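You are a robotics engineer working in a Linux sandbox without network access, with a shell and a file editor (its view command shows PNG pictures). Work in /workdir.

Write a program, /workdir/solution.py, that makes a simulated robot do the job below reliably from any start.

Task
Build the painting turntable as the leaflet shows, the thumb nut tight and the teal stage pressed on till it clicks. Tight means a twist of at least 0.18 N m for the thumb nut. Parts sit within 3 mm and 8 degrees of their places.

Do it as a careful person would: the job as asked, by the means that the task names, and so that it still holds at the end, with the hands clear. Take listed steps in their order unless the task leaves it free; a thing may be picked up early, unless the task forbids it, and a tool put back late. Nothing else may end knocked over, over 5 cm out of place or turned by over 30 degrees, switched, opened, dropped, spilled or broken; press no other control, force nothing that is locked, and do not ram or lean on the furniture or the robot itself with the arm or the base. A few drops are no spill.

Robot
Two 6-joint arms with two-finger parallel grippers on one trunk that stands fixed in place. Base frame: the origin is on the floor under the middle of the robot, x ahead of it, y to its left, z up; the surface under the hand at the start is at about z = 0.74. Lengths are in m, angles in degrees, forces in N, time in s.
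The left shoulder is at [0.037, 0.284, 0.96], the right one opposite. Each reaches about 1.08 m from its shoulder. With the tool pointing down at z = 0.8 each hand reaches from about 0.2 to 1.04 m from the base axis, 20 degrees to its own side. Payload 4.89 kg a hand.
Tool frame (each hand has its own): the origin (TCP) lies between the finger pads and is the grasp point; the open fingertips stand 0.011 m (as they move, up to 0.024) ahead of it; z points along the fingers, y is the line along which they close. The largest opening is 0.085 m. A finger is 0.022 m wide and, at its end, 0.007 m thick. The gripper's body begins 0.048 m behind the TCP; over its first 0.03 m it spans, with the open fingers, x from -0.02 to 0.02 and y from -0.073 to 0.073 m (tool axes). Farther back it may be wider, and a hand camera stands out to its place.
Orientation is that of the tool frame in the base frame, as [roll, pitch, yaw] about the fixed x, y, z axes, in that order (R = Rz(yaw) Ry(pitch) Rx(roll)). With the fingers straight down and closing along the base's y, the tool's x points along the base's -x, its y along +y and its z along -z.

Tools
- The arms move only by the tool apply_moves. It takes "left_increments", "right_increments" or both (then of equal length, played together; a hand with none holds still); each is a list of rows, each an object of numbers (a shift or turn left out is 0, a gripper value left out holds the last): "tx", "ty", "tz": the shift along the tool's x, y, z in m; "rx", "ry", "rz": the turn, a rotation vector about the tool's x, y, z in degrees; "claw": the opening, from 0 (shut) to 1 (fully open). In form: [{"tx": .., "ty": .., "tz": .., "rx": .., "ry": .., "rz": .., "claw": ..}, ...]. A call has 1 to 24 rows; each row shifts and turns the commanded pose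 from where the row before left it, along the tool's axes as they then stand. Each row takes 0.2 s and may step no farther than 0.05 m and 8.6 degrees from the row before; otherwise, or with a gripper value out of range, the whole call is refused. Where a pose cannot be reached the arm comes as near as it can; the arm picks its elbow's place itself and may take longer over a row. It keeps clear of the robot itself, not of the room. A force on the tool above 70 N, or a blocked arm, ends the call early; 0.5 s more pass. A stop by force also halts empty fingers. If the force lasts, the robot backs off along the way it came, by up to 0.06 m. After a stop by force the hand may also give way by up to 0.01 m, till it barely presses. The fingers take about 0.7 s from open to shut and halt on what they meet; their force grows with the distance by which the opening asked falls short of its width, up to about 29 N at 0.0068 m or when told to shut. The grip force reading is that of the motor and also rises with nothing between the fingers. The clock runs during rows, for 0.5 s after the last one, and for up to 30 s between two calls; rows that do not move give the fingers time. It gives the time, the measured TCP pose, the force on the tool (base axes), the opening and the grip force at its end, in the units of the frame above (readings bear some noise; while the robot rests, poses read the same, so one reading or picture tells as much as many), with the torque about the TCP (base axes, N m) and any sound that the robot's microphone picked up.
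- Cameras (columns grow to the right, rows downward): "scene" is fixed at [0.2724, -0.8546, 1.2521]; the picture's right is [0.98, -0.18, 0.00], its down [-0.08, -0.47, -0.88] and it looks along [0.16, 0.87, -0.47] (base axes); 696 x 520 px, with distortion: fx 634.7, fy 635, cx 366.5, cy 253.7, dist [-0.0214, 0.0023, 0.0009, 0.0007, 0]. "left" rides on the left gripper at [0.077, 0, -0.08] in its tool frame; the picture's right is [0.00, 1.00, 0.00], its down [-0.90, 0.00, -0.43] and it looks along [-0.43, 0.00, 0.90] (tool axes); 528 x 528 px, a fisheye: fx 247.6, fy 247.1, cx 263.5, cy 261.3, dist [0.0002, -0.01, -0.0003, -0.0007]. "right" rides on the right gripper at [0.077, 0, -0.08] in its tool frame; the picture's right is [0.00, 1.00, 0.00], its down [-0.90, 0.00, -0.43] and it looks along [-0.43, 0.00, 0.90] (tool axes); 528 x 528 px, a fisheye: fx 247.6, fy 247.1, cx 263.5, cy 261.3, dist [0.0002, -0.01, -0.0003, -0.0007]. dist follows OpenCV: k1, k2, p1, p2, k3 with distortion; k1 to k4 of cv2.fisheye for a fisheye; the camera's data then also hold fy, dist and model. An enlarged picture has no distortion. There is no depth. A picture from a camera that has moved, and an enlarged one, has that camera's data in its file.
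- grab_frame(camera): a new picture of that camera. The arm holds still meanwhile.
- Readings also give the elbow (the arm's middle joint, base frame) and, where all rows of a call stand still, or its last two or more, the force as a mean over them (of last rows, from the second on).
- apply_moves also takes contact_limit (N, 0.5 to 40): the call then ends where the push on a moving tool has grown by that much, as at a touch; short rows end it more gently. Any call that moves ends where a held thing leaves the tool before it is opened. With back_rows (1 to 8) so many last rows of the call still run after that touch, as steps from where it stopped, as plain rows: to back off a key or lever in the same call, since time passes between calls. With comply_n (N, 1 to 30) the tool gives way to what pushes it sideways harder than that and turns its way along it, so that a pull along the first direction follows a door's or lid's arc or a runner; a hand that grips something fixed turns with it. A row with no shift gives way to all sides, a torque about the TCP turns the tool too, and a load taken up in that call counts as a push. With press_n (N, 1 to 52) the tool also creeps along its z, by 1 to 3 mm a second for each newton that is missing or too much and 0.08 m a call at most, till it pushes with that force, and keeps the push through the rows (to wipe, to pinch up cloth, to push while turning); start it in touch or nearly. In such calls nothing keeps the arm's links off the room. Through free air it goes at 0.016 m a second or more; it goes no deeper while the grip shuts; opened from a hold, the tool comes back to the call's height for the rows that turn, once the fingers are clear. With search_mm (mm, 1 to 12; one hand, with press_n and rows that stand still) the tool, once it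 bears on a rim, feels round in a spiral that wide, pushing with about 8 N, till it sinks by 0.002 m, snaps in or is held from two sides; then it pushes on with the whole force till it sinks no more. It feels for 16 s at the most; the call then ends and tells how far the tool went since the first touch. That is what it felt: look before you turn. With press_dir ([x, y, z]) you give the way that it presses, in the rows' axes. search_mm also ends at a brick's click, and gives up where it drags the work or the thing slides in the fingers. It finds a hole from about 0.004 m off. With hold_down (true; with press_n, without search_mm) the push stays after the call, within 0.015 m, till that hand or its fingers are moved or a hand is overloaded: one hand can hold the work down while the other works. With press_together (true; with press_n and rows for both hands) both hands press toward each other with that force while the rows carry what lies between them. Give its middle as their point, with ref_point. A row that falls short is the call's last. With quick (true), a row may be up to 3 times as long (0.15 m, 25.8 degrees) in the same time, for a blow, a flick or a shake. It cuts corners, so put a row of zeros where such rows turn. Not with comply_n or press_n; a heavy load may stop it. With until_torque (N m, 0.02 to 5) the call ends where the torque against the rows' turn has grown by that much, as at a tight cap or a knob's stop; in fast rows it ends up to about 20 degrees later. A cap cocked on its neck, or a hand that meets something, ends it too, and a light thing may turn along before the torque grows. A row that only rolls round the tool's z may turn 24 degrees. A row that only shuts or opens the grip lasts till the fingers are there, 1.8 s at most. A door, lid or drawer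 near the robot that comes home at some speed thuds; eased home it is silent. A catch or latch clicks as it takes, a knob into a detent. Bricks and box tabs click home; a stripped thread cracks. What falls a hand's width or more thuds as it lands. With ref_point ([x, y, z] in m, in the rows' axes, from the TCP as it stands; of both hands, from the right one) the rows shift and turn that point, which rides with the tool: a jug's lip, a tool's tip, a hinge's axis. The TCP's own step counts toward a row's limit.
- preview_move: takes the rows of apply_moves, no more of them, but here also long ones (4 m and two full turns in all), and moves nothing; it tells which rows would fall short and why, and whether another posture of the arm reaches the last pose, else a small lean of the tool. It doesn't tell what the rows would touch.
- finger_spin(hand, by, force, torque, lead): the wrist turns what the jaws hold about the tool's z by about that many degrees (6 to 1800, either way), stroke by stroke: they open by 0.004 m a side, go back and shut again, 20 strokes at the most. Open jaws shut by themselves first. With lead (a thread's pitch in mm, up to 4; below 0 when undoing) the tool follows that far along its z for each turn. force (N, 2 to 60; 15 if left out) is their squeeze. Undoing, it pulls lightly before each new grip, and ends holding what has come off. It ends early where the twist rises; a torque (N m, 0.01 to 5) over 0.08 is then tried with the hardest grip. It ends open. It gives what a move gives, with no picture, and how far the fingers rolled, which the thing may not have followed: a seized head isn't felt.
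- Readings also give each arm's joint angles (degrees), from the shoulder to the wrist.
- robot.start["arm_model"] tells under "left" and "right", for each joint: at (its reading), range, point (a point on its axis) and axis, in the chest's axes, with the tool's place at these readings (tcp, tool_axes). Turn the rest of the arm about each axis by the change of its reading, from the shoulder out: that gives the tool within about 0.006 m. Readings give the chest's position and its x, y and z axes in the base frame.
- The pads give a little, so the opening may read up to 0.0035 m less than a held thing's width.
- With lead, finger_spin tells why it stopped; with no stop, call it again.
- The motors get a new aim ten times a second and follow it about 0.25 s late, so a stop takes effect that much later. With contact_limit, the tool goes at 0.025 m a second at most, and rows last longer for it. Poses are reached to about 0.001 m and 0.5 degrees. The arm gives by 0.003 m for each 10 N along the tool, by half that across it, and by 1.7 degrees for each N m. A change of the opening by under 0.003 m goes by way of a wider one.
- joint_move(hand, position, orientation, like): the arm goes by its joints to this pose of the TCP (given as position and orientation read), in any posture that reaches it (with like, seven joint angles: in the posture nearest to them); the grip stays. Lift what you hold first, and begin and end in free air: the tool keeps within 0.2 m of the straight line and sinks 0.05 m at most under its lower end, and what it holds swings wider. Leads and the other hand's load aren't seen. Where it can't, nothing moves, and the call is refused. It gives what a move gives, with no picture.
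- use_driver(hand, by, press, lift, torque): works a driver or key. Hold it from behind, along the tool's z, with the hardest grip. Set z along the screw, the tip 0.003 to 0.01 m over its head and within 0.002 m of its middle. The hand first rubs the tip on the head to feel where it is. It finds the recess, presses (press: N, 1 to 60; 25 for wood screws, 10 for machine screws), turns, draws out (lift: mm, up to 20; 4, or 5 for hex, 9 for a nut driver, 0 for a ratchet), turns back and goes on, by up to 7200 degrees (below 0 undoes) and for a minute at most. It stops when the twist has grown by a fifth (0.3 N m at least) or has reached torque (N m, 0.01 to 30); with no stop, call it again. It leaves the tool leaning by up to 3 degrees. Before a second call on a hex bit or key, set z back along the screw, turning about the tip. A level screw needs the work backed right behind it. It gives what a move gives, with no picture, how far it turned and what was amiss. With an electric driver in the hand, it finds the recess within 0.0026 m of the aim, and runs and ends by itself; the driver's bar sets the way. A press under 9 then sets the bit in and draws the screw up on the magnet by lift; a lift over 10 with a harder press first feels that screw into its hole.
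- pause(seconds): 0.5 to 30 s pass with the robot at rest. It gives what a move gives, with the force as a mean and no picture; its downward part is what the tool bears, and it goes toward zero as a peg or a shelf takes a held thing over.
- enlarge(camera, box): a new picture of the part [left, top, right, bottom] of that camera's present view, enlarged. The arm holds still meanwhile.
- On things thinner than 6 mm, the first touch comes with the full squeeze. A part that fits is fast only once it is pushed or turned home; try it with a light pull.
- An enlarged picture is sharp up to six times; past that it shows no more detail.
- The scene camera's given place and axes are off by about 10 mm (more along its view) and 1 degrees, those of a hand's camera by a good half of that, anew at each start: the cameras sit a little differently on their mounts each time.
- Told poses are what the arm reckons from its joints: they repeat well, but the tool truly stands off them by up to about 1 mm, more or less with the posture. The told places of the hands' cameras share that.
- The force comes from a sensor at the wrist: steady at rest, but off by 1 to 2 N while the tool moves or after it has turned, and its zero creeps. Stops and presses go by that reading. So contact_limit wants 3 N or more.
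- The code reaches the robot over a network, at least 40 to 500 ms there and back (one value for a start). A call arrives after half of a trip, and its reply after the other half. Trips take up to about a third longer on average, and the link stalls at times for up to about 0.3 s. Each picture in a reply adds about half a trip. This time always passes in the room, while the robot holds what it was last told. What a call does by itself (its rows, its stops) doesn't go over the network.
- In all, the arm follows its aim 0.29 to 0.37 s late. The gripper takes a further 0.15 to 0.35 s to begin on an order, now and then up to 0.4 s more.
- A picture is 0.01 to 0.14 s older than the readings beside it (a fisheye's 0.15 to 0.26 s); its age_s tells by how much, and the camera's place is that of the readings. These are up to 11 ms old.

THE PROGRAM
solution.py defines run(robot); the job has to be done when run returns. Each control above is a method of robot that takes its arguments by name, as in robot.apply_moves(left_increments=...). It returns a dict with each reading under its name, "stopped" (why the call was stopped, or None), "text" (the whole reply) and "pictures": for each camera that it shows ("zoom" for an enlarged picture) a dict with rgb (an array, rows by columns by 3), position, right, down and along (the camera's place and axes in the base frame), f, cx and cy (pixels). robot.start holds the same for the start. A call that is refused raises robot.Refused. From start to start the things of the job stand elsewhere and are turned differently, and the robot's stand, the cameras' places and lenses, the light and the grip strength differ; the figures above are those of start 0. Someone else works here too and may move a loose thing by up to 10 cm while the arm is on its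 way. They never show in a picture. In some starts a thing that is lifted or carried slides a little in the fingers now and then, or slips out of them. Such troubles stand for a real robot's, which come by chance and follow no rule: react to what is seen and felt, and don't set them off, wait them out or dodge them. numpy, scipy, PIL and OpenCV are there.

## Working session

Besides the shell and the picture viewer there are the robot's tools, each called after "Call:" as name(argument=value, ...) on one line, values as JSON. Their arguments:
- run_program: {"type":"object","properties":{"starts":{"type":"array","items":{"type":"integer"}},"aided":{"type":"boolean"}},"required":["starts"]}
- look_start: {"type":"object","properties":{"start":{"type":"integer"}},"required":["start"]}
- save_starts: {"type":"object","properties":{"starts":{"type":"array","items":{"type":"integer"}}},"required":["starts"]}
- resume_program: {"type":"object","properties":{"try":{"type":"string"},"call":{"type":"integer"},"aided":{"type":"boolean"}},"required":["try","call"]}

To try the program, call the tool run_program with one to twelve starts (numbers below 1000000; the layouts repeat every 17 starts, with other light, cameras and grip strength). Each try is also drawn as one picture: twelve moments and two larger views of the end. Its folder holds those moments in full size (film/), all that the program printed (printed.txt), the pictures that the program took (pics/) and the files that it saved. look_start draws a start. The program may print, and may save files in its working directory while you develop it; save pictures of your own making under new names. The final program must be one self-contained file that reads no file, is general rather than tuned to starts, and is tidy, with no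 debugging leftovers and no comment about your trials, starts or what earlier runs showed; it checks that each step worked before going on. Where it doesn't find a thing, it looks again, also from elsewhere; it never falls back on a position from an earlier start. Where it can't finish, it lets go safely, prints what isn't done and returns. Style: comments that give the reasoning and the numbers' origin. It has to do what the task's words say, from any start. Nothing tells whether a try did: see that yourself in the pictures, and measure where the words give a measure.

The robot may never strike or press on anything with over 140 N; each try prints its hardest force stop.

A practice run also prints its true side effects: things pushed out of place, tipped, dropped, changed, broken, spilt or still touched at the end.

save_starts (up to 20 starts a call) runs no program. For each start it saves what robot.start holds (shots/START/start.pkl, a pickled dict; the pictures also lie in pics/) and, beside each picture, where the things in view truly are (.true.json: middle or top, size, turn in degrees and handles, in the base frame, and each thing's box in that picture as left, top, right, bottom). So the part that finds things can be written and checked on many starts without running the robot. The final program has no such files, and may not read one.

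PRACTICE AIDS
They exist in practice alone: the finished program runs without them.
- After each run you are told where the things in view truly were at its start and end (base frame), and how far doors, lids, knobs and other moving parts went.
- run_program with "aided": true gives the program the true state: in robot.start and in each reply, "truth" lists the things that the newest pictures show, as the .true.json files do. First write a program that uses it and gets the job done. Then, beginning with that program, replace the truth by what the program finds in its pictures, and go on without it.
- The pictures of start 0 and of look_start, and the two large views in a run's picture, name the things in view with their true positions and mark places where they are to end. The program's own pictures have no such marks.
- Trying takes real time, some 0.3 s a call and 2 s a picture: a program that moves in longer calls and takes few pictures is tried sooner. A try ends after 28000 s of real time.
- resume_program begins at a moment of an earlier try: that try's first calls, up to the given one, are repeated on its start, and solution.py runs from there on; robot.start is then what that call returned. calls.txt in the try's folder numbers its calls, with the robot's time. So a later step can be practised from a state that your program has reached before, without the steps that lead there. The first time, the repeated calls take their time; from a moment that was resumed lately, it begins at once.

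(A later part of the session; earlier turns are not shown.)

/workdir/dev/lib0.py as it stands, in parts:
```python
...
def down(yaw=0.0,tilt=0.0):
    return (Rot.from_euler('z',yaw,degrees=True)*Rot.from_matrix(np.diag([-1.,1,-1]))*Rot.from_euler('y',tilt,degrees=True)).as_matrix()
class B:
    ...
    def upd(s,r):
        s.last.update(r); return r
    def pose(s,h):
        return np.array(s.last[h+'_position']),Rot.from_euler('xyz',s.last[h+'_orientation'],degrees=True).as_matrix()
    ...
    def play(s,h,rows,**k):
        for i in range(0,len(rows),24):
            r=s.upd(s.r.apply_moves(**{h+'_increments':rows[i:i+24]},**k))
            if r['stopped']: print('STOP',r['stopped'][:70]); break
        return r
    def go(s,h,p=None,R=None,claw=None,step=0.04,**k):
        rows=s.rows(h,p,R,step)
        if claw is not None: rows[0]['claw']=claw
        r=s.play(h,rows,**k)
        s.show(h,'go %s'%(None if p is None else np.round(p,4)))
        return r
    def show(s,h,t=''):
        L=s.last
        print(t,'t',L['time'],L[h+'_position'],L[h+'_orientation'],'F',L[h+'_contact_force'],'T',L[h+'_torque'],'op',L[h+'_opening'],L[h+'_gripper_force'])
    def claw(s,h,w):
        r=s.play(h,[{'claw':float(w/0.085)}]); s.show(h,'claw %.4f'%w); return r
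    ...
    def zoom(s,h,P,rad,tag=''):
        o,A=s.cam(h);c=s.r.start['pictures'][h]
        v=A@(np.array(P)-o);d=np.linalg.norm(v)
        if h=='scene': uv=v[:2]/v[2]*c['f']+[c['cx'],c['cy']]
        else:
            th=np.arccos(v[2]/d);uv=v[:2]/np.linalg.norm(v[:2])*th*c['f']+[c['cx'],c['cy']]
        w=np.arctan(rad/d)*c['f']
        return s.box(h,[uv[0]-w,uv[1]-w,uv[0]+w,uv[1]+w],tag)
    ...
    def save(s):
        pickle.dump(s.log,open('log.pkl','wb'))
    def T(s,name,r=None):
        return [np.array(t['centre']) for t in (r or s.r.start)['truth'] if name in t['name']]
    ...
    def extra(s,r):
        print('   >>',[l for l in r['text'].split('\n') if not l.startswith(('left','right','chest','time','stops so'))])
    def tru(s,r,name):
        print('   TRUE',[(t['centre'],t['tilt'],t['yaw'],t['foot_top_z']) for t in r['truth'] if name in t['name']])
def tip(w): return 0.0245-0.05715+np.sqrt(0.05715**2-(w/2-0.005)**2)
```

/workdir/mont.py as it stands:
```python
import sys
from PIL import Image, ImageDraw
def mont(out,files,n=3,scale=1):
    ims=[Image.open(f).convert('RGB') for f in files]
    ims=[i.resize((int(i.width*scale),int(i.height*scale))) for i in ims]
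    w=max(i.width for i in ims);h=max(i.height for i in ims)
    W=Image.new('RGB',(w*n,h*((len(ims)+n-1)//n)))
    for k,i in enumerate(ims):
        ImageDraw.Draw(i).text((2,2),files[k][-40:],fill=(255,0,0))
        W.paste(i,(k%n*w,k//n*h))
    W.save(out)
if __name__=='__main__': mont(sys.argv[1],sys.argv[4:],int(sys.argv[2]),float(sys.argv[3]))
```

```bash
cd /workdir; cut -c1-300 runs/006*/printed.txt | head -45;  cd runs/006*; F=(pics/*zoom.png); python3 ../../mont.py ../../m1.png 5 0.6 ${F[@]}
```

```text
tz 0.0001 t 100.0 [0.5707, -0.0613, 0.8701] [-179.8, 0.0, -179.9] F [-0.3, 0.4, 0.4] T [-0.03, -0.05, 0.01] op 0.0848 0.2
tz 0.0001 t 100.9 [0.5707, -0.0613, 0.8701] [-179.8, 0.0, -179.9] F [-0.2, 0.6, 0.1] T [-0.06, -0.04, 0.01] op 0.0848 0.1
tz 0.0001 t 101.8 [0.5707, -0.0613, 0.8701] [-179.8, 0.0, -179.9] F [-0.2, 0.5, 0.1] T [-0.03, -0.04, 0.02] op 0.0848 0.1
tz 0.0001 t 102.7 [0.5708, -0.0614, 0.8692] [-179.9, 0.0, -179.9] F [-0.1, 0.4, 0.4] T [-0.05, -0.01, 0.01] op 0.0848 0.0
tz 0.0001 t 103.6 [0.5708, -0.0614, 0.8693] [-179.8, 0.0, -179.9] F [0.1, -0.2, 0.1] T [0.04, 0.03, 0.01] op 0.0848 0.0
tz 0.001 t 104.5 [0.5707, -0.0614, 0.8681] [-179.9, 0.0, -179.9] F [0.0, 0.3, 0.5] T [-0.05, 0.02, -0.01] op 0.0848 0.1
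tz 0.001 t 105.4 [0.5707, -0.0617, 0.8671] [-179.9, 0.0, -179.9] F [0.1, 0.8, 0.7] T [-0.11, 0.04, 0.0] op 0.0848 0.1
tz 0.001 t 106.3 [0.5705, -0.0616, 0.8662] [-179.9, 0.0, -179.9] F [0.1, 0.4, 0.1] T [-0.07, 0.02, 0.0] op 0.0848 0.0
tz 0.001 t 107.2 [0.5708, -0.0616, 0.8651] [-179.9, 0.0, -179.9] F [-0.2, 0.1, -0.2] T [-0.02, -0.04, -0.01] op 0.0848 0.1
tz 0.001 t 108.1 [0.5708, -0.0616, 0.8649] [-179.9, 0.0, -179.9] F [0.0, 0.2, 0.7] T [-0.03, -0.01, -0.01] op 0.0848 0.1
tz -0.004 t 109.0 [0.5707, -0.0616, 0.8682] [-179.8, 0.0, -179.9] F [-0.6, -0.4, -0.7] T [0.07, -0.1, -0.01] op 0.0848 0.0
tz -0.004 t 109.9 [0.5706, -0.0616, 0.8724] [-179.8, 0.0, -179.9] F [-0.1, 0.7, -0.4] T [-0.07, -0.02, -0.04] op 0.0848 0.0
tz -0.004 t 110.8 [0.5707, -0.0615, 0.8766] [-179.8, 0.0, -179.9] F [-0.3, -0.1, -0.2] T [0.04, -0.02, -0.01] op 0.0848 0.0
tz -0.004 t 111.7 [0.5706, -0.0615, 0.8805] [-179.8, 0.0, -179.9] F [-0.5, -0.3, -0.4] T [0.04, -0.04, -0.01] op 0.0848 0.0
tz -0.004 t 112.6 [0.5705, -0.0615, 0.8847] [-179.8, 0.0, -179.9] F [-0.4, 0.3, -0.2] T [-0.02, -0.04, -0.02] op 0.0848 0.0
press t 113.5 [0.5706, -0.0614, 0.8838] [-179.8, 0.0, -179.9] F [0.1, 0.2, -0.2] T [-0.01, 0.02, -0.01] op 0.0848 0.1
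press t 114.5 [0.5704, -0.0614, 0.8827] [-179.8, 0.0, -179.9] F [-0.5, 0.3, -0.4] T [-0.02, -0.07, 0.01] op 0.0848 0.0
press t 115.4 [0.5706, -0.0614, 0.8816] [-179.8, 0.0, -179.9] F [-0.6, -0.3, 0.3] T [0.07, -0.08, 0.0] op 0.0848 0.0
   >> []
go [0.637 0.05  0.86 ] t 117.5 [0.6377, 0.0495, 0.8603] [179.8, -0.2, 180.0] F [0.0, 0.4, -0.7] T [-0.04, -0.01, 0.0] op 0.0335 0.1
go [0.637  0.05   0.7948] t 118.7 [0.6366, 0.0501, 0.7945] [-180.0, 0.0, 180.0] F [-0.2, 0.1, 0.8] T [-0.03, -0.03, -0.01] op 0.0335 0.0
go [0.637  0.05   0.7698] t 120.4 [0.637, 0.0503, 0.77] [-180.0, 0.1, 180.0] F [-0.1, -0.2, 0.0] T [0.04, 0.0, 0.02] op 0.0335 0.2
claw 0.0000 t 122.0 [0.637, 0.0503, 0.77] [-180.0, 0.1, 180.0] F [-0.2, -0.3, -0.3] T [0.05, -0.02, 0.02] op 0.0187 34.5
go [0.637 0.05  0.85 ] t 123.7 [0.6374, 0.0499, 0.8503] [-180.0, 0.0, 180.0] F [-0.4, -0.5, -1.2] T [0.08, -0.04, 0.0] op 0.0187 34.4
go [ 0.5814 -0.1109  0.85  ] t 126.3 [0.5804, -0.1112, 0.8509] [-179.7, 0.1, 101.8] F [0.2, 0.4, -1.2] T [-0.03, 0.01, 0.01] op 0.0187 34.6
go [ 0.5814 -0.1109  0.795 ] t 127.8 [0.5825, -0.1112, 0.7949] [179.6, 0.0, 101.9] F [0.1, 0.2, -1.6] T [-0.02, -0.03, 0.05] op 0.0187 34.9
   TRUE [([0.57, -0.062, 0.762], 0, -78.0, [0.754, 0.771])]
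STOP stopped in row 6 (left hand): the force on the tool changed by as much
go [ 0.5814 -0.1109  0.78  ] t 129.8 [0.5817, -0.1109, 0.7868] [179.7, -0.1, 101.9] F [0.7, -0.1, 1.1] T [0.03, 0.08, -0.01] op 0.0187 34.5
claw 0.0280 t 131.2 [0.5818, -0.1108, 0.7868] [180.0, 0.3, 101.9] F [0.5, -0.3, 0.7] T [0.05, 0.08, -0.02] op 0.0283 0.0
go [ 0.5814 -0.1109  0.85  ] t 132.7 [0.581, -0.1109, 0.8501] [-180.0, -0.4, 101.9] F [0.6, 0.5, -0.4] T [-0.08, 0.1, -0.02] op 0.0283 0.0
go [0.661 0.207 0.86 ] t 135.4 [0.6598, 0.2082, 0.8589] [-179.8, 0.2, -179.6] F [-0.1, 0.2, 0.4] T [-0.01, 0.03, -0.02] op 0.0343 0.1
go [0.661  0.207  0.7948] t 136.7 [0.6604, 0.2063, 0.7953] [179.9, -0.3, 179.8] F [0.2, -0.4, 0.8] T [0.04, 0.09, -0.01] op 0.0343 0.0
go [0.661  0.207  0.7698] t 138.6 [0.6613, 0.207, 0.7699] [-179.9, 0.0, 179.8] F [-0.8, 0.8, 0.4] T [-0.12, -0.09, 0.0] op 0.0341 0.2
claw 0.0130 t 140.5 [0.6613, 0.207, 0.7699] [-179.9, 0.0, 179.8] F [-0.9, 0.5, 0.4] T [-0.06, -0.11, 0.01] op 0.0187 20.5
go [0.661 0.207 0.85 ] t 142.2 [0.6608, 0.2068, 0.8503] [179.9, -0.1, -179.7] F [-0.2, 0.8, -0.7] T [-0.09, -0.05, 0.01] op 0.0187 20.5
go [ 0.6186 -0.0775  0.85  ] t 144.5 [0.6176, -0.0776, 0.8495] [180.0, -0.1, 161.9] F [-0.2, 1.3, -0.7] T [-0.15, -0.03, 0.0] op 0.0187 20.3
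go [ 0.6186 -0.0775  0.795 ] t 145.9 [0.6191, -0.0771, 0.7949] [-179.9, 0.2, 162.0] F [-0.3, 1.3, -0.1] T [-0.16, -0.04, -0.02] op 0.0187 20.0
   TRUE [([0.57, -0.062, 0.762], 0, -78.0, [0.754, 0.771])]
STOP stopped in row 7 (left hand): the force on the tool changed by as much
go [ 0.6186 -0.0775  0.78  ] t 148.2 [0.6184, -0.0779, 0.7868] [-179.9, 0.2, 162.0] F [-0.3, -1.2, 0.9] T [0.11, -0.07, 0.02] op 0.0187 20.2
claw 0.0280 t 149.6 [0.6184, -0.0779, 0.7868] [-179.9, 0.2, 162.0] F [-0.5, -0.8, 0.7] T [0.11, -0.08, 0.0] op 0.0283 0.0
go [ 0.6186 -0.0775  0.85  ] t 151.1 [0.6189, -0.0772, 0.8498] [-180.0, -0.1, 162.0] F [-0.3, -0.4, 0.1] T [0.07, -0.03, -0.02] op 0.0283 0.0
go [0.413 0.065 0.86 ] t 153.2 [0.4123, 0.0651, 0.8602] [-179.9, -0.1, -180.0] F [-0.5, -0.1, -0.2] T [0.0, -0.05, 0.02] op 0.0343 0.1
go [0.413  0.065  0.7948] t 154.5 [0.4139, 0.0652, 0.7948] [179.5, 0.0, 179.9] F [-0.2, -0.4, -0.1] T [0.04, -0.03, 0.0] op 0.0343 0.0
```

View /workdir/m1.png

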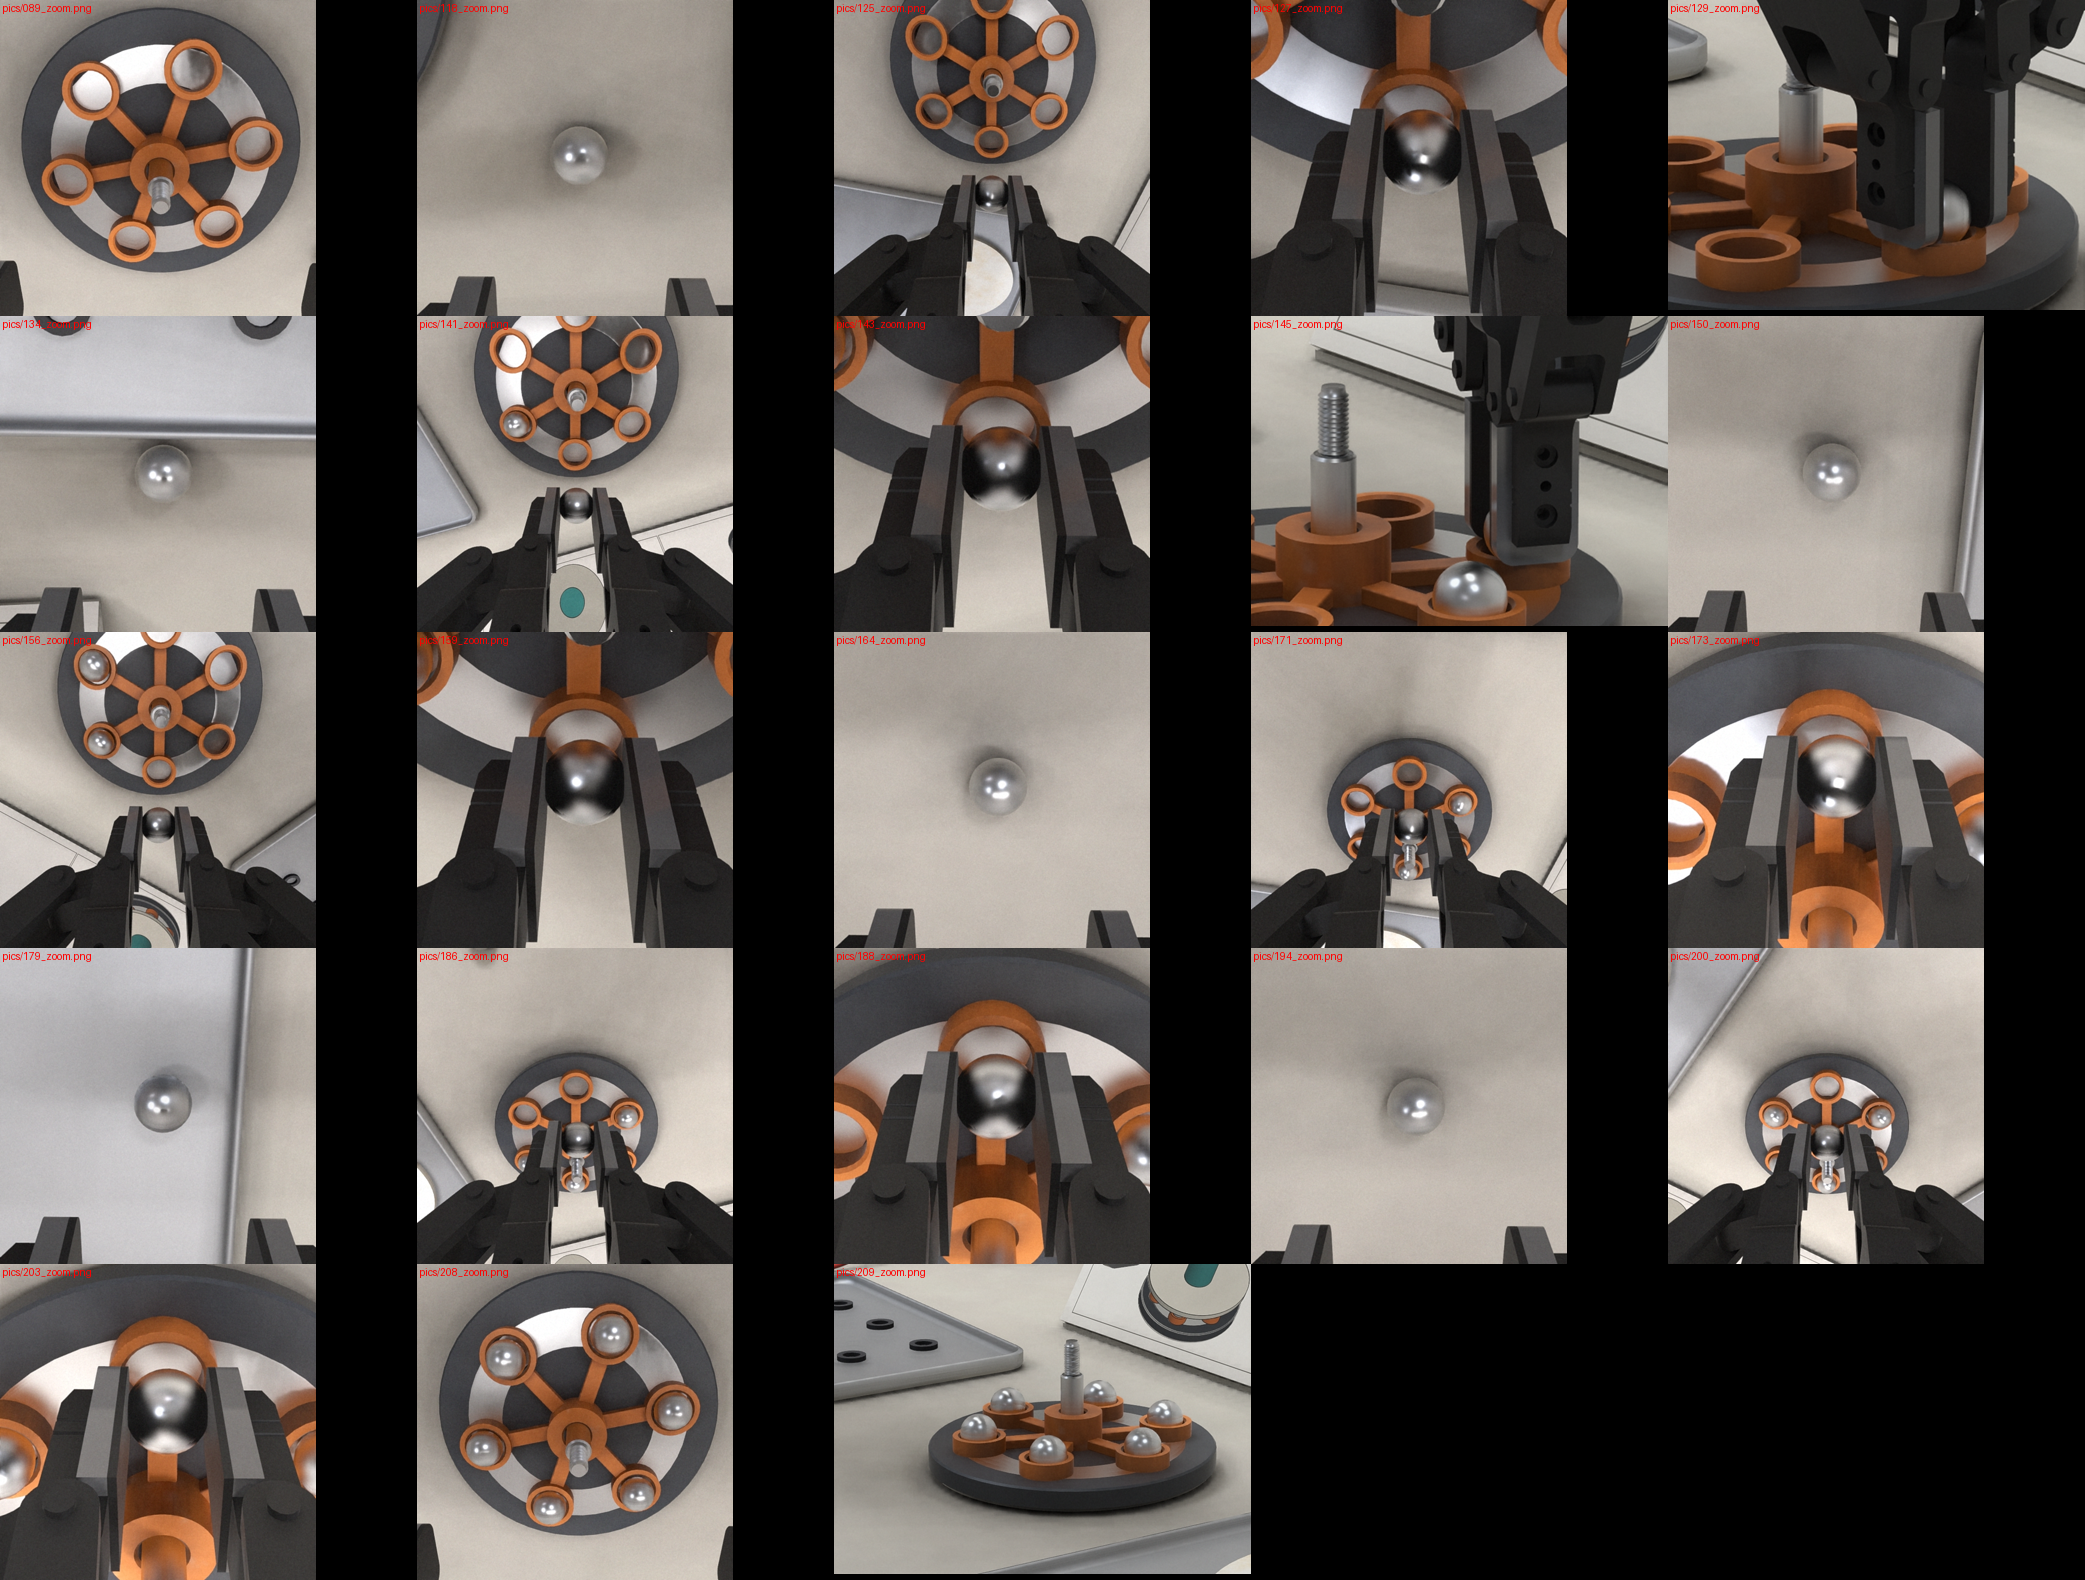

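```bash
cd /workdir; tail -3 runs/006*/calls.txt; cat >> dev/lib0.py <<'E'
def resume(robot):
    b=B(robot)
    d=pickle.load(open('/workdir/shots/14/start.pkl','rb')) if 0 else None
    rs={c:robot.grab_frame(camera=c) for c in('left','right','scene')}
    robot.start['pictures']={c:rs[c]['pictures'][c] for c in rs}
    robot.start['truth']=rs['scene'].get('truth')
    b.upd(robot.pause(seconds=.5))
    return b
E
cat dev/lib0.py - > solution.py <<'E'
def nudge(b,h,p):
    for i in range(3):
        if np.linalg.norm((b.pose(h)[0]-p)[:2])<.0003: break
        b.go(h,p)
def run(robot):
    b=resume(robot); h='right'
    base=b.T('base')[0]; top=np.array([*base[:2],0.7545])
    for row in [{'tx':.0005}]*3+[{'tx':-.0005}]*3+[{'ty':.0005}]*3+[{'ty':-.0005}]*3+[{'rx':.2}]*2+[{'rx':-.2}]*2+[{'tz':.02}]*2+[{'tz':-.02}]*2:
        b.play(h,[row]); b.show(h,str(row))
    for name,z0,hgt,w,grip,seat in [('platter',.744,.017,.032,.0065,.773),('collar',.74,.009,.024,.002,.790),('nut',.744,.012,.028,.003,.8085)]:
        c=[q for q in b.T(name)][0]
        b.go(h,[*c[:2],0.87],down(0),claw=(w+.014)/.085)
        r=b.zoom(h,c,.08 if name=='platter' else .04,name); c=b.T(name,r)[0]
        zg=z0+grip+tip(w)
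        b.go(h,[*c[:2],zg+.02],down(0)); nudge(b,h,[*c[:2],zg+.02])
        b.go(h,[*c[:2],zg],step=.005,contact_limit=5)
        r=b.claw(h,0);b.extra(r)
        b.zoom(h,c,.03,name+'_grip')
        zo=.809+.006+zg-z0
        b.go(h,[*c[:2],zo+.01],step=.02)
        if name=='platter':
            b.zoom(h,b.pose(h)[0]-[0,0,.025],.1,name+'_held')
            b.go(h,[base[0]+.06,base[1],zo+.01],down(0))
            b.zoom(h,top,.1,name+'_peek')
        b.go(h,[*base[:2],zo+.01],down(0))
        r=b.zoom(h,[*base[:2],.78],.1,name+'_wide');
        b.go(h,[*base[:2],zo]);nudge(b,h,[*base[:2],zo])
        r=b.zoom(h,[*base[:2],.815],.03,name+'_over');b.tru(r,name);b.tru(r,'base')
        r=b.go(h,[*base[:2],seat+zg-z0-.005],step=.003,contact_limit=4);b.extra(r)
        r=b.zoom('scene',top+[0,0,.04],.06,name+'_on');b.tru(r,name);b.tru(r,'base')
        if name=='nut': break
        b.claw(h,w+.01)
        b.go(h,[*base[:2],.87])
        b.claw(h,.085)
        r=b.zoom(h,top+[0,0,.02],.08,name+'_done');b.tru(r,name);b.tru(r,'base')
    b.save()
E
```

```text
178 221.5 s enlarge
179 221.7 s enlarge
180 224.6 s apply_moves
```

Call:
resume_program(try="006_start14", call=180, aided=true)

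```text
start 14: the program ran to its end; ended at 310 s after 88 calls; force stops 0; side effects: spin nut is still touched; picture: runs/007_start14/film.png
truly, at the start (base frame, m): turntable base middle [0.571, -0.062, 0.774], turned -4.0 degrees; ball cage middle [0.444, 0.225, 0.752], turned -78.0 degrees; steel ball middle [0.637, 0.05, 0.749], turned -82.0 degrees; steel ball middle [0.661, 0.207, 0.749], turned 16.0 degrees; steel ball middle [0.413, 0.065, 0.749], turned 164.0 degrees; steel ball middle [0.353, 0.005, 0.749], turned -12.0 degrees; steel ball middle [0.484, 0.333, 0.753], turned -147.0 degrees; steel ball middle [0.402, -0.077, 0.749], turned 120.0 degrees; turntable platter middle [0.574, -0.305, 0.752], turned -90.0 degrees; spindle collar middle [0.395, -0.508, 0.744], turned 174.0 degrees; thumb nut middle [0.418, -0.274, 0.75], turned -147.0 degrees; painting stage middle [0.339, -0.366, 0.764], turned 162.0 degrees; bearing pan middle [0.504, 0.235, 0.745], turned -90.0 degrees; platter pan middle [0.519, -0.315, 0.745], turned -90.0 degrees; red hose plug middle [0.771, 0.41, 0.785], turned -90.0 degrees; turntable leaflet middle [0.825, -0.019, 0.873], turned -86.0 degrees
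truly, at the end (base frame, m): turntable base middle [0.57, -0.062, 0.774], turned -4.0 degrees; ball cage middle [0.571, -0.062, 0.762], turned -78.0 degrees; steel ball middle [0.582, -0.111, 0.763], turned -159.0 degrees; steel ball middle [0.618, -0.078, 0.763], turned -2.0 degrees; steel ball middle [0.607, -0.029, 0.763], turned -151.0 degrees; steel ball middle [0.56, -0.014, 0.763], turned -94.0 degrees; steel ball middle [0.523, -0.047, 0.763], turned -159.0 degrees; steel ball middle [0.534, -0.097, 0.763], turned 163.0 degrees; turntable platter middle [0.522, -0.289, 0.752], turned -90.0 degrees; spindle collar middle [0.57, -0.061, 0.795], turned 171.0 degrees; thumb nut middle [0.57, -0.062, 0.813], turned -147.0 degrees; painting stage middle [0.339, -0.366, 0.764], turned 162.0 degrees; bearing pan middle [0.504, 0.235, 0.745], turned -90.0 degrees; turntable leaflet middle [0.825, -0.019, 0.873], turned -86.0 degrees; platter pan middle [0.519, -0.315, 0.745], turned -90.0 degrees; red air hose middle [0.641, 0.5, 0.751]
] [179.9, 0.0, 179.6] F [-0.5, 0.3, -0.9] T [-0.03, -0.09, 0.01] op 0.0335 0.0
claw 0.0850 t 292.3 [0.5708, -0.0623, 0.8699] [180.0, 0.0, 179.6] F [-0.5, 0.3, -0.2] T [-0.04, -0.06, 0.0] op 0.0853 0.0
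   TRUE [([0.571, -0.061, 0.795], 2, 171.0, [0.79, 0.8])]
   TRUE [([0.571, -0.062, 0.774], 0, -4.0, [0.74, 0.809])]
go [ 0.418 -0.274  0.87 ] t 294.5 [0.4184, -0.2743, 0.8698] [179.5, 0.4, -179.9] F [-0.4, 0.3, -0.2] T [-0.05, -0.03, -0.01] op 0.0424 0.1
go [ 0.418  -0.274   0.7908] t 295.7 [0.4177, -0.2748, 0.7907] [-179.6, -0.2, -179.9] F [-0.2, -0.1, 0.0] T [0.03, -0.02, 0.01] op 0.0424 0.0
go [ 0.418  -0.274   0.7908] t 296.6 [0.4183, -0.2736, 0.7906] [-179.6, -0.1, -179.9] F [-0.2, 0.2, -0.2] T [-0.02, -0.05, -0.02] op 0.0424 0.0
go [ 0.418  -0.274   0.7908] t 297.5 [0.4183, -0.2737, 0.7906] [-179.6, -0.1, -179.9] F [0.1, 0.0, -0.4] T [0.0, -0.01, -0.01] op 0.0424 0.1
go [ 0.418  -0.274   0.7908] t 298.4 [0.4178, -0.2747, 0.7911] [-179.6, -0.1, -179.9] F [-0.1, 0.4, -0.3] T [-0.06, -0.03, -0.01] op 0.0424 0.0
go [ 0.418  -0.274   0.7708] t 300.1 [0.4182, -0.2739, 0.7702] [-179.6, -0.1, -179.9] F [-0.3, 0.4, 0.2] T [-0.06, -0.06, 0.0] op 0.0424 0.0
claw 0.0000 t 302.2 [0.4183, -0.2739, 0.7703] [-179.6, -0.1, -179.9] F [-0.8, 0.2, 1.4] T [0.0, 0.01, 0.0] op 0.0281 34.9
   >> []
go [ 0.418  -0.274   0.8518] t 304.1 [0.4174, -0.2736, 0.8518] [-179.6, -0.1, -179.9] F [-0.2, 0.2, -0.9] T [-0.02, -0.03, 0.0] op 0.0281 35.3
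go [ 0.571  -0.062   0.8518] t 306.2 [0.5714, -0.0614, 0.8512] [-179.6, -0.1, -179.9] F [-0.5, -0.1, -0.4] T [0.04, -0.08, 0.01] op 0.0281 34.9
go [ 0.571  -0.062   0.8418] t 307.2 [0.5712, -0.0624, 0.8417] [-179.6, -0.1, -179.9] F [0.1, 0.4, -0.6] T [-0.03, 0.03, 0.01] op 0.0281 34.9
go [ 0.571  -0.062   0.8418] t 308.1 [0.5712, -0.0622, 0.8416] [-179.6, -0.1, -179.9] F [-0.2, -0.1, -0.5] T [0.01, 0.0, 0.0] op 0.0281 34.6
   TRUE [([0.571, -0.062, 0.821], 0, -147.0, [0.815, 0.827])]
   TRUE [([0.571, -0.062, 0.774], 0, -4.0, [0.74, 0.809])]
STOP stopped in row 4 (right hand): the force on the tool changed by as muc
go [ 0.571  -0.062   0.8303] t 309.9 [0.5705, -0.0616, 0.8331] [-179.6, -0.1, -179.9] F [0.0, 0.0, 0.0] T [-0.01, 0.01, -0.01] op 0.0281 34.9
   >> ["stopped in row 4 (right hand): the force on the tool changed by as much as was asked; the commanded pose now lies on the row's line, as far along as the tool got"]
   TRUE [([0.57, -0.062, 0.813], 0, -147.0, [0.807, 0.819])]
   TRUE [([0.57, -0.062, 0.774], 0, -4.0, [0.74, 0.809])]
```

```bash
cd /workdir; cut -c1-200 runs/007*/printed.txt | head -50;  cd runs/007*; tail -2 calls.txt; F=(pics/*zoom.png); python3 ../../mont.py ../../m1.png 5 0.6 ${F[@]}
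```

```text
{'tx': 0.0005} t 227.0 [0.4494, -0.4188, 0.9498] [-179.8, -0.1, 180.0] F [0.1, 0.2, 0.1] T [-0.04, 0.04, 0.0] op 0.0853 0.1
{'tx': 0.0005} t 227.9 [0.448, -0.4191, 0.95] [-179.8, -0.1, 180.0] F [0.1, 0.2, -0.3] T [-0.03, 0.06, 0.01] op 0.0853 0.0
{'tx': 0.0005} t 228.8 [0.4481, -0.419, 0.9499] [-179.8, -0.1, 180.0] F [0.0, 0.2, 0.2] T [-0.03, 0.04, 0.0] op 0.0853 0.1
{'tx': -0.0005} t 229.7 [0.4481, -0.419, 0.9499] [-179.8, -0.1, 180.0] F [0.0, 0.0, -0.3] T [-0.01, 0.05, 0.01] op 0.0853 0.0
{'tx': -0.0005} t 230.6 [0.4493, -0.4187, 0.9499] [-179.8, -0.1, 180.0] F [0.1, -0.1, 0.2] T [-0.02, 0.03, 0.01] op 0.0853 0.1
{'tx': -0.0005} t 231.5 [0.4494, -0.4188, 0.9499] [-179.8, -0.1, 180.0] F [-0.2, 0.3, 0.0] T [-0.05, 0.0, 0.0] op 0.0853 0.0
{'ty': 0.0005} t 232.4 [0.4494, -0.4188, 0.9499] [-179.8, -0.1, 180.0] F [-0.1, 0.0, 0.2] T [-0.01, 0.0, 0.0] op 0.0853 0.1
{'ty': 0.0005} t 233.3 [0.4501, -0.4179, 0.9499] [-179.8, -0.1, 180.0] F [-0.1, 0.0, -0.1] T [-0.02, -0.01, 0.02] op 0.0853 0.0
{'ty': 0.0005} t 234.2 [0.449, -0.4175, 0.9499] [-179.8, -0.1, 180.0] F [0.2, -0.1, 0.0] T [-0.01, 0.06, 0.02] op 0.0853 0.0
{'ty': -0.0005} t 235.1 [0.449, -0.4175, 0.95] [-179.8, -0.1, 180.0] F [0.5, -0.1, -0.2] T [-0.01, 0.11, 0.02] op 0.0853 0.0
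{'ty': -0.0005} t 236.0 [0.4498, -0.4179, 0.9497] [-179.8, -0.1, 180.0] F [0.1, 0.0, 0.2] T [-0.02, 0.06, 0.0] op 0.0853 0.1
{'ty': -0.0005} t 236.9 [0.4496, -0.4187, 0.9498] [-179.8, -0.1, 180.0] F [0.2, 0.0, 0.2] T [-0.04, 0.05, -0.03] op 0.0853 0.1
{'rx': 0.2} t 237.8 [0.4496, -0.4187, 0.9498] [-179.8, -0.1, 180.0] F [0.4, -0.1, 0.2] T [-0.02, 0.08, -0.02] op 0.0853 0.1
{'rx': 0.2} t 238.7 [0.4496, -0.4187, 0.9499] [-179.4, -0.4, 180.0] F [0.0, -0.2, 0.3] T [0.04, 0.0, -0.02] op 0.0853 0.0
{'rx': -0.2} t 239.6 [0.4496, -0.4186, 0.9498] [-179.8, -0.1, 180.0] F [-0.4, -0.4, -0.2] T [0.04, -0.03, -0.02] op 0.0853 0.0
{'rx': -0.2} t 240.5 [0.4496, -0.4187, 0.9498] [-179.8, -0.1, 180.0] F [-0.1, -0.1, 0.0] T [0.02, 0.01, -0.01] op 0.0853 0.0
{'tz': 0.02} t 241.4 [0.4496, -0.4187, 0.9298] [-179.8, -0.2, 180.0] F [-0.4, 0.1, 0.0] T [-0.01, -0.04, 0.02] op 0.0853 0.0
{'tz': 0.02} t 242.3 [0.4494, -0.4188, 0.9097] [-179.8, -0.2, 180.0] F [0.3, 0.2, 0.7] T [-0.01, 0.07, 0.0] op 0.0853 0.0
{'tz': -0.02} t 243.2 [0.4493, -0.4187, 0.9297] [-179.8, -0.1, 180.0] F [0.2, 0.0, -0.3] T [0.0, 0.07, -0.02] op 0.0853 0.0
{'tz': -0.02} t 244.1 [0.4492, -0.4188, 0.9495] [-179.8, -0.1, 180.0] F [-0.2, -0.2, 0.3] T [-0.01, -0.01, -0.01] op 0.0853 0.0
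go [ 0.574 -0.305  0.87 ] t 246.0 [0.5746, -0.3044, 0.8703] [-179.8, -0.1, 180.0] F [-0.2, 0.1, 0.2] T [-0.02, 0.02, -0.01] op 0.0463 0.0
go [ 0.574  -0.305   0.7939] t 247.2 [0.5736, -0.3056, 0.7942] [180.0, 0.0, 180.0] F [-0.1, 0.0, 0.5] T [-0.01, 0.03, 0.03] op 0.0463 0.0
go [ 0.574  -0.305   0.7939] t 248.1 [0.5739, -0.3047, 0.7942] [180.0, 0.0, 180.0] F [-0.2, 0.0, 0.2] T [0.01, 0.0, 0.0] op 0.0463 0.1
go [ 0.574  -0.305   0.7939] t 249.0 [0.574, -0.3049, 0.7932] [180.0, 0.0, 180.0] F [0.0, 0.0, 0.0] T [0.01, 0.01, 0.0] op 0.0463 0.1
go [ 0.574  -0.305   0.7739] t 250.5 [0.5743, -0.3049, 0.7744] [180.0, -0.1, 180.0] F [0.0, 0.1, 0.2] T [-0.05, 0.01, 0.0] op 0.0463 0.1
claw 0.0000 t 252.6 [0.5744, -0.3049, 0.7745] [180.0, 0.0, 180.0] F [0.0, 0.1, 0.3] T [-0.04, 0.01, 0.03] op 0.0 27.4
   >> []
go [ 0.574  -0.305   0.8549] t 254.5 [0.5737, -0.3049, 0.8544] [180.0, 0.0, 180.0] F [0.1, 0.0, -0.5] T [-0.03, 0.02, 0.02] op 0.0 27.5
go [ 0.631  -0.062   0.8549] t 256.7 [0.6308, -0.0617, 0.8561] [180.0, 0.0, 180.0] F [0.1, 0.1, 0.2] T [-0.01, 0.03, 0.01] op 0.0 28.4
go [ 0.571  -0.062   0.8549] t 257.9 [0.5712, -0.0628, 0.8552] [179.8, 0.2, -180.0] F [0.2, 0.1, 0.1] T [-0.01, 0.03, 0.02] op 0.0 28.0
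go [ 0.571  -0.062   0.8449] t 259.0 [0.5705, -0.0622, 0.8447] [179.8, 0.1, -180.0] F [-0.4, 0.0, -0.2] T [0.01, -0.05, 0.02] op 0.0 28.5
go [ 0.571  -0.062   0.8449] t 259.9 [0.5719, -0.0619, 0.8447] [179.8, 0.1, -180.0] F [-0.2, 0.0, -0.1] T [0.0, -0.05, 0.03] op 0.0 28.1
go [ 0.571  -0.062   0.8449] t 260.8 [0.5709, -0.0613, 0.8447] [179.8, 0.1, -180.0] F [0.0, -0.5, 0.0] T [0.05, 0.01, 0.03] op 0.0 28.3
go [ 0.571  -0.062   0.8449] t 261.7 [0.5706, -0.0623, 0.8448] [179.8, 0.1, -180.0] F [0.1, -0.4, -0.2] T [0.04, 0.02, 0.03] op 0.0 28.2
   TRUE [([0.522, -0.289, 0.752], 0, -90.0, [0.744, 0.761]), ([0.519, -0.315, 0.745], 0, -90.0, [0.74, 0.751])]
   TRUE [([0.571, -0.062, 0.774], 0, -4.0, [0.74, 0.809])]
STOP stopped in row 7 (right hand): the force on the tool changed by as muc
go [ 0.571  -0.062   0.7979] t 263.8 [0.5709, -0.0619, 0.8323] [179.8, 0.1, -180.0] F [-0.5, 0.3, 1.3] T [-0.02, 0.04, 0.02] op 0.0 27.9
   >> ["stopped in row 7 (right hand): the force on the tool changed by as much as was asked; the commanded pose now lies on the row's line, as far along as the tool got"]
   TRUE [([0.522, -0.289, 0.752], 0, -90.0, [0.744, 0.761]), ([0.519, -0.315, 0.745], 0, -90.0, [0.74, 0.751])]
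   TRUE [([0.571, -0.062, 0.774], 0, -4.0, [0.74, 0.809])]
claw 0.0420 t 265.6 [0.5707, -0.062, 0.8323] [179.7, 0.1, -180.0] F [0.2, 0.1, 0.0] T [-0.03, 0.04, -0.01] op 0.0421 0.0
go [ 0.571 -0.062  0.87 ] t 266.5 [0.5713, -0.0628, 0.8697] [179.7, 0.1, -180.0] F [0.2, -0.1, -0.4] T [0.0, 0.01, -0.01] op 0.0421 0.0
claw 0.0850 t 268.0 [0.5712, -0.0625, 0.8695] [179.7, 0.1, -180.0] F [-0.4, 0.1, 0.2] T [-0.04, -0.06, -0.01] op 0.0848 0.0
   TRUE [([0.522, -0.289, 0.752], 0, -90.0, [0.744, 0.761]), ([0.519, -0.315, 0.745], 0, -90.0, [0.74, 0.751])]
   TRUE [([0.571, -0.062, 0.774], 0, -4.0, [0.74, 0.809])]
go [ 0.395 -0.508  0.87 ] t 271.3 [0.3941, -0.5071, 0.8709] [179.9, 0.0, -179.9] F [0.3, 0.5, -0.1] T [-0.09, 0.02, -0.01] op 0.0385 0.1
go [ 0.395  -0.508   0.7861] t 272.7 [0.3959, -0.5082, 0.7858] [-179.9, -0.2, -179.9] F [0.0, 0.4, 0.4] T [-0.06, 0.02, 0.0] op 0.0385 0.1
go [ 0.395  -0.508   0.7861] t 273.6 [0.3954, -0.5086, 0.7859] [-179.9, -0.1, -179.9] F [0.2, 0.1, 0.4] T [-0.02, 0.04, 0.01] op 0.0385 0.0
go [ 0.395  -0.508   0.7861] t 274.5 [0.3948, -0.5079, 0.7871] [-179.9, -0.1, -179.9] F [-0.1, 0.1, -0.2] T [-0.04, -0.01, 0.0] op 0.0385 0.0
267 309.9 s apply_moves
268 309.9 s enlarge
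```

View /workdir/m1.png

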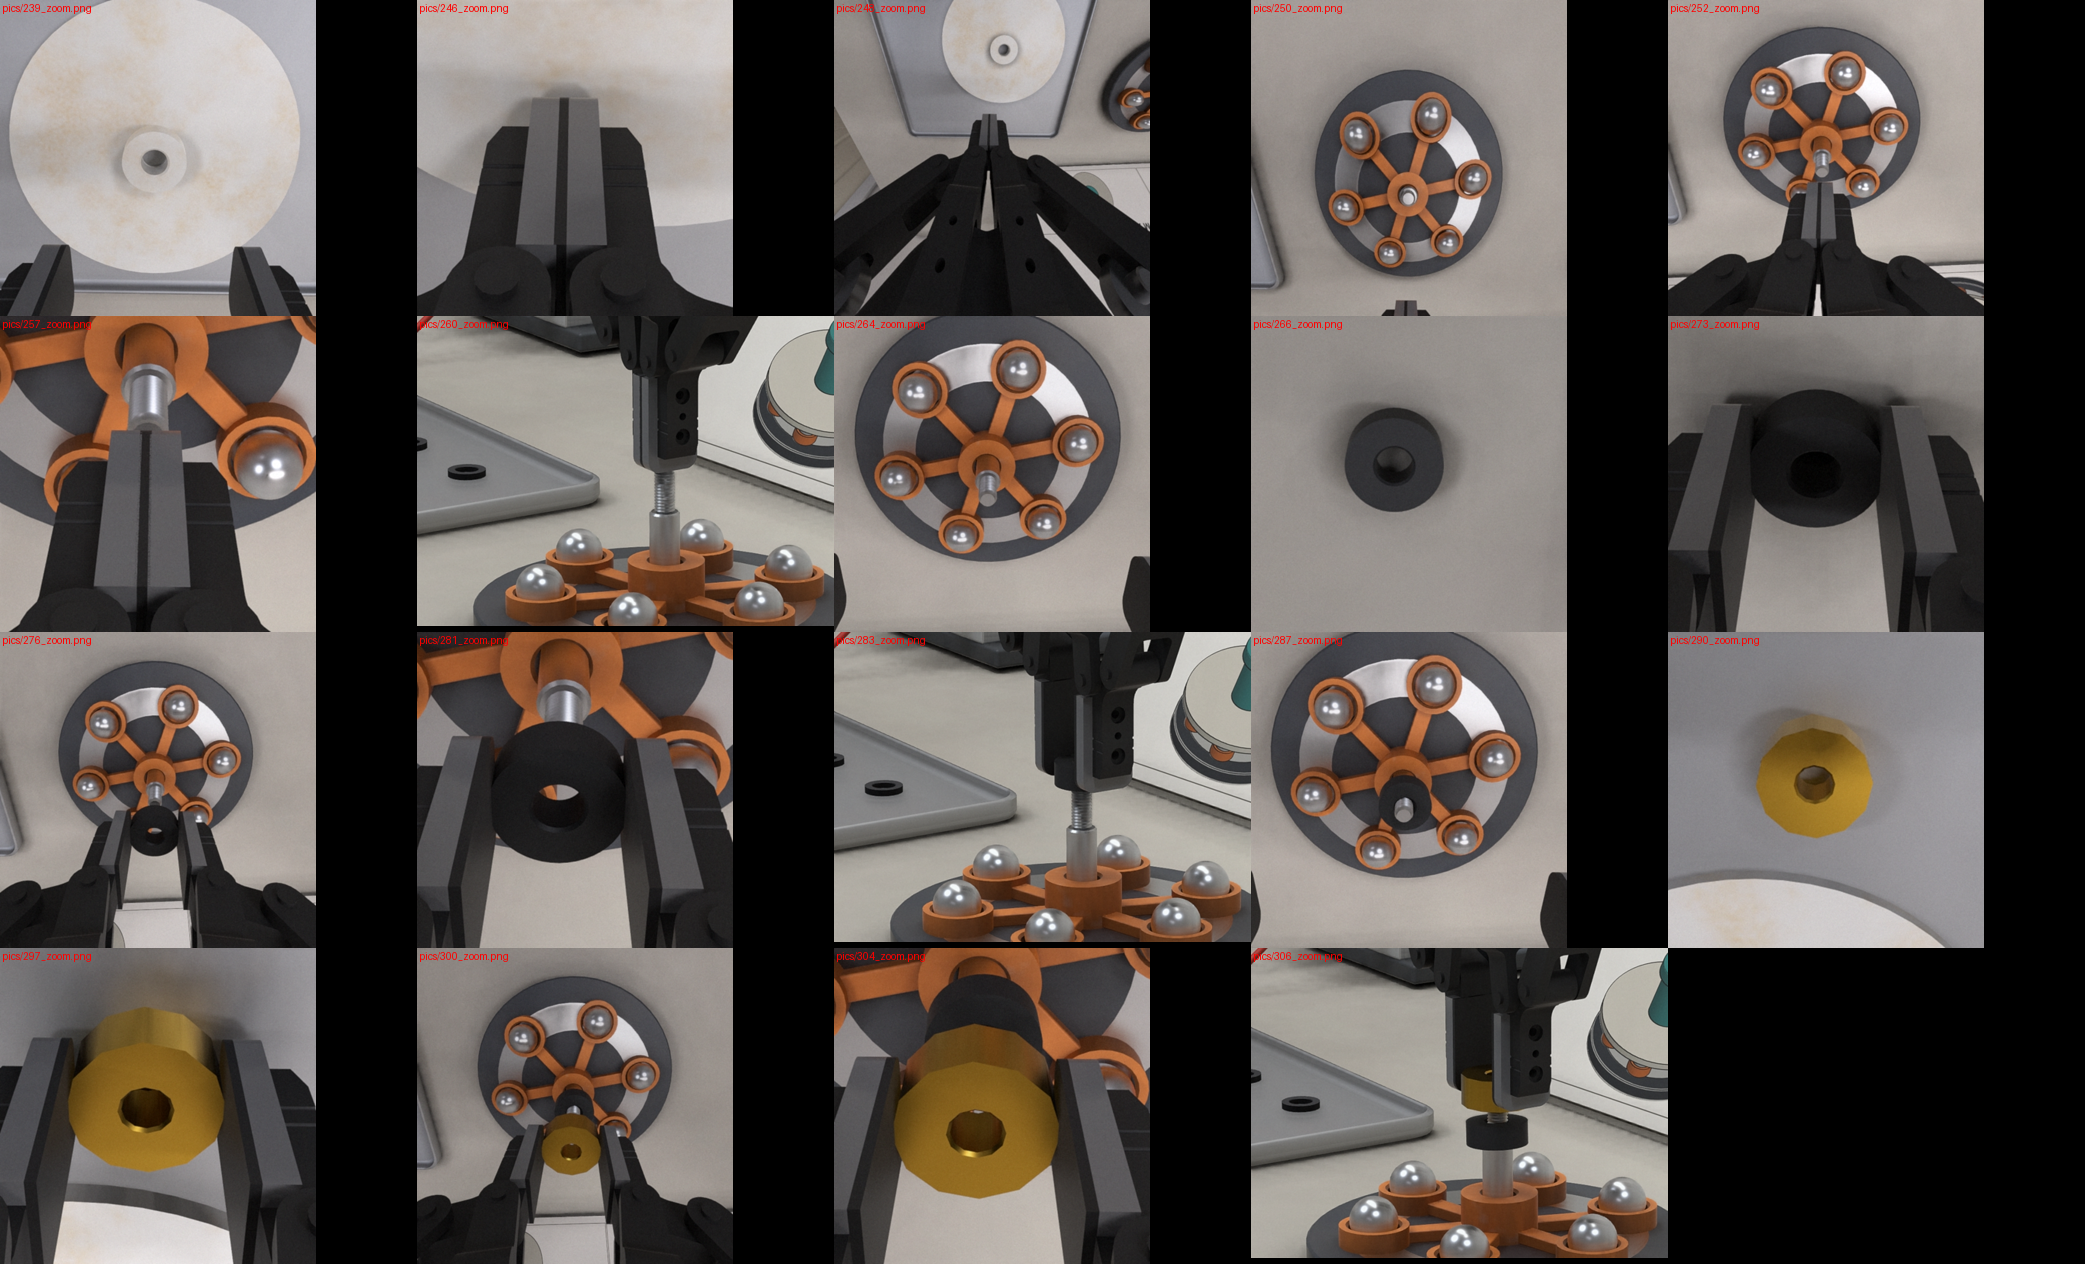

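```bash
cd /workdir; cat dev/lib0.py - > solution.py <<'E'
def nudge(b,h,p):
    for i in range(3):
        if np.linalg.norm((b.pose(h)[0]-p)[:2])<.0005: break
        b.go(h,p)
def run(robot):
    b=resume(robot); h='right'
    base=b.T('base')[0]; top=np.array([*base[:2],0.7545])
    for name,z0,hgt,w,grip,seat in [('turntable platter',.744,.017,.032,.0065,.773),('collar',.74,.009,.024,.002,.790),('nut',.744,.012,.028,.003,.8085)]:
        c=[q for q in b.T(name)][0]
        b.go(h,[*c[:2],0.87],down(0),claw=(w+.014)/.085)
        zg=z0+grip+tip(w)
        for i in range(2):
            b.go(h,[*c[:2],zg+.02],down(0))
            r=b.zoom(h,c,.08 if 'platter' in name else .04,name); c0=c; c=b.T(name,r)[0]
            if np.linalg.norm(c-c0)<.002: break
        nudge(b,h,[*c[:2],zg+.02])
        b.go(h,[*c[:2],zg],step=.005,contact_limit=5)
        r=b.claw(h,0);b.extra(r)
        b.zoom(h,c,.03,name+'_grip')
        zo=.809+.006+zg-z0
        b.go(h,[*c[:2],zo+.01],step=.02)
        if 'platter' in name:
            b.zoom(h,b.pose(h)[0]-[0.03,0,.025],.1,name+'_held')
            b.go(h,[base[0]+.06,base[1],zo+.01],down(0))
            b.zoom(h,top,.1,name+'_peek')
        b.go(h,[*base[:2],zo+.01],down(0))
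        r=b.zoom(h,[*base[:2],.78],.1,name+'_wide');
        b.go(h,[*base[:2],zo]);nudge(b,h,[*base[:2],zo])
        r=b.zoom(h,[*base[:2],.815],.03,name+'_over');b.tru(r,name);b.tru(r,'base')
        r=b.go(h,[*base[:2],seat+zg-z0-.005],step=.003,contact_limit=4);b.extra(r)
        if b.pose(h)[0][2]>seat+zg-z0+.002:
            r=b.play(h,[{'tz':0}]*4,press_n=8,search_mm=3);b.show(h,'search');b.extra(r)
        r=b.zoom('scene',top+[0,0,.04],.06,name+'_on');b.tru(r,name);b.tru(r,'base')
        if name=='nut': break
        b.claw(h,w+.01)
        b.go(h,[*base[:2],.87])
        b.claw(h,.085)
        r=b.zoom(h,top+[0,0,.02],.08,name+'_done');b.tru(r,name);b.tru(r,'base')
    r=b.play(h,[{'tz':0}]*6,press_n=4);b.show(h,'press');b.extra(r)
    for by in (360,1800,1800):
        r=b.upd(robot.finger_spin(hand=h,by=by,lead=1.25,torque=0.25));b.show(h,'spin');b.extra(r);print([k for k in r if not k.startswith(('left','right'))])
        r=b.zoom('scene',top+[0,0,.04],.06,'spun');b.tru(r,'nut');b.tru(r,'base')
    b.save()
E
```

```text
(no output)
```

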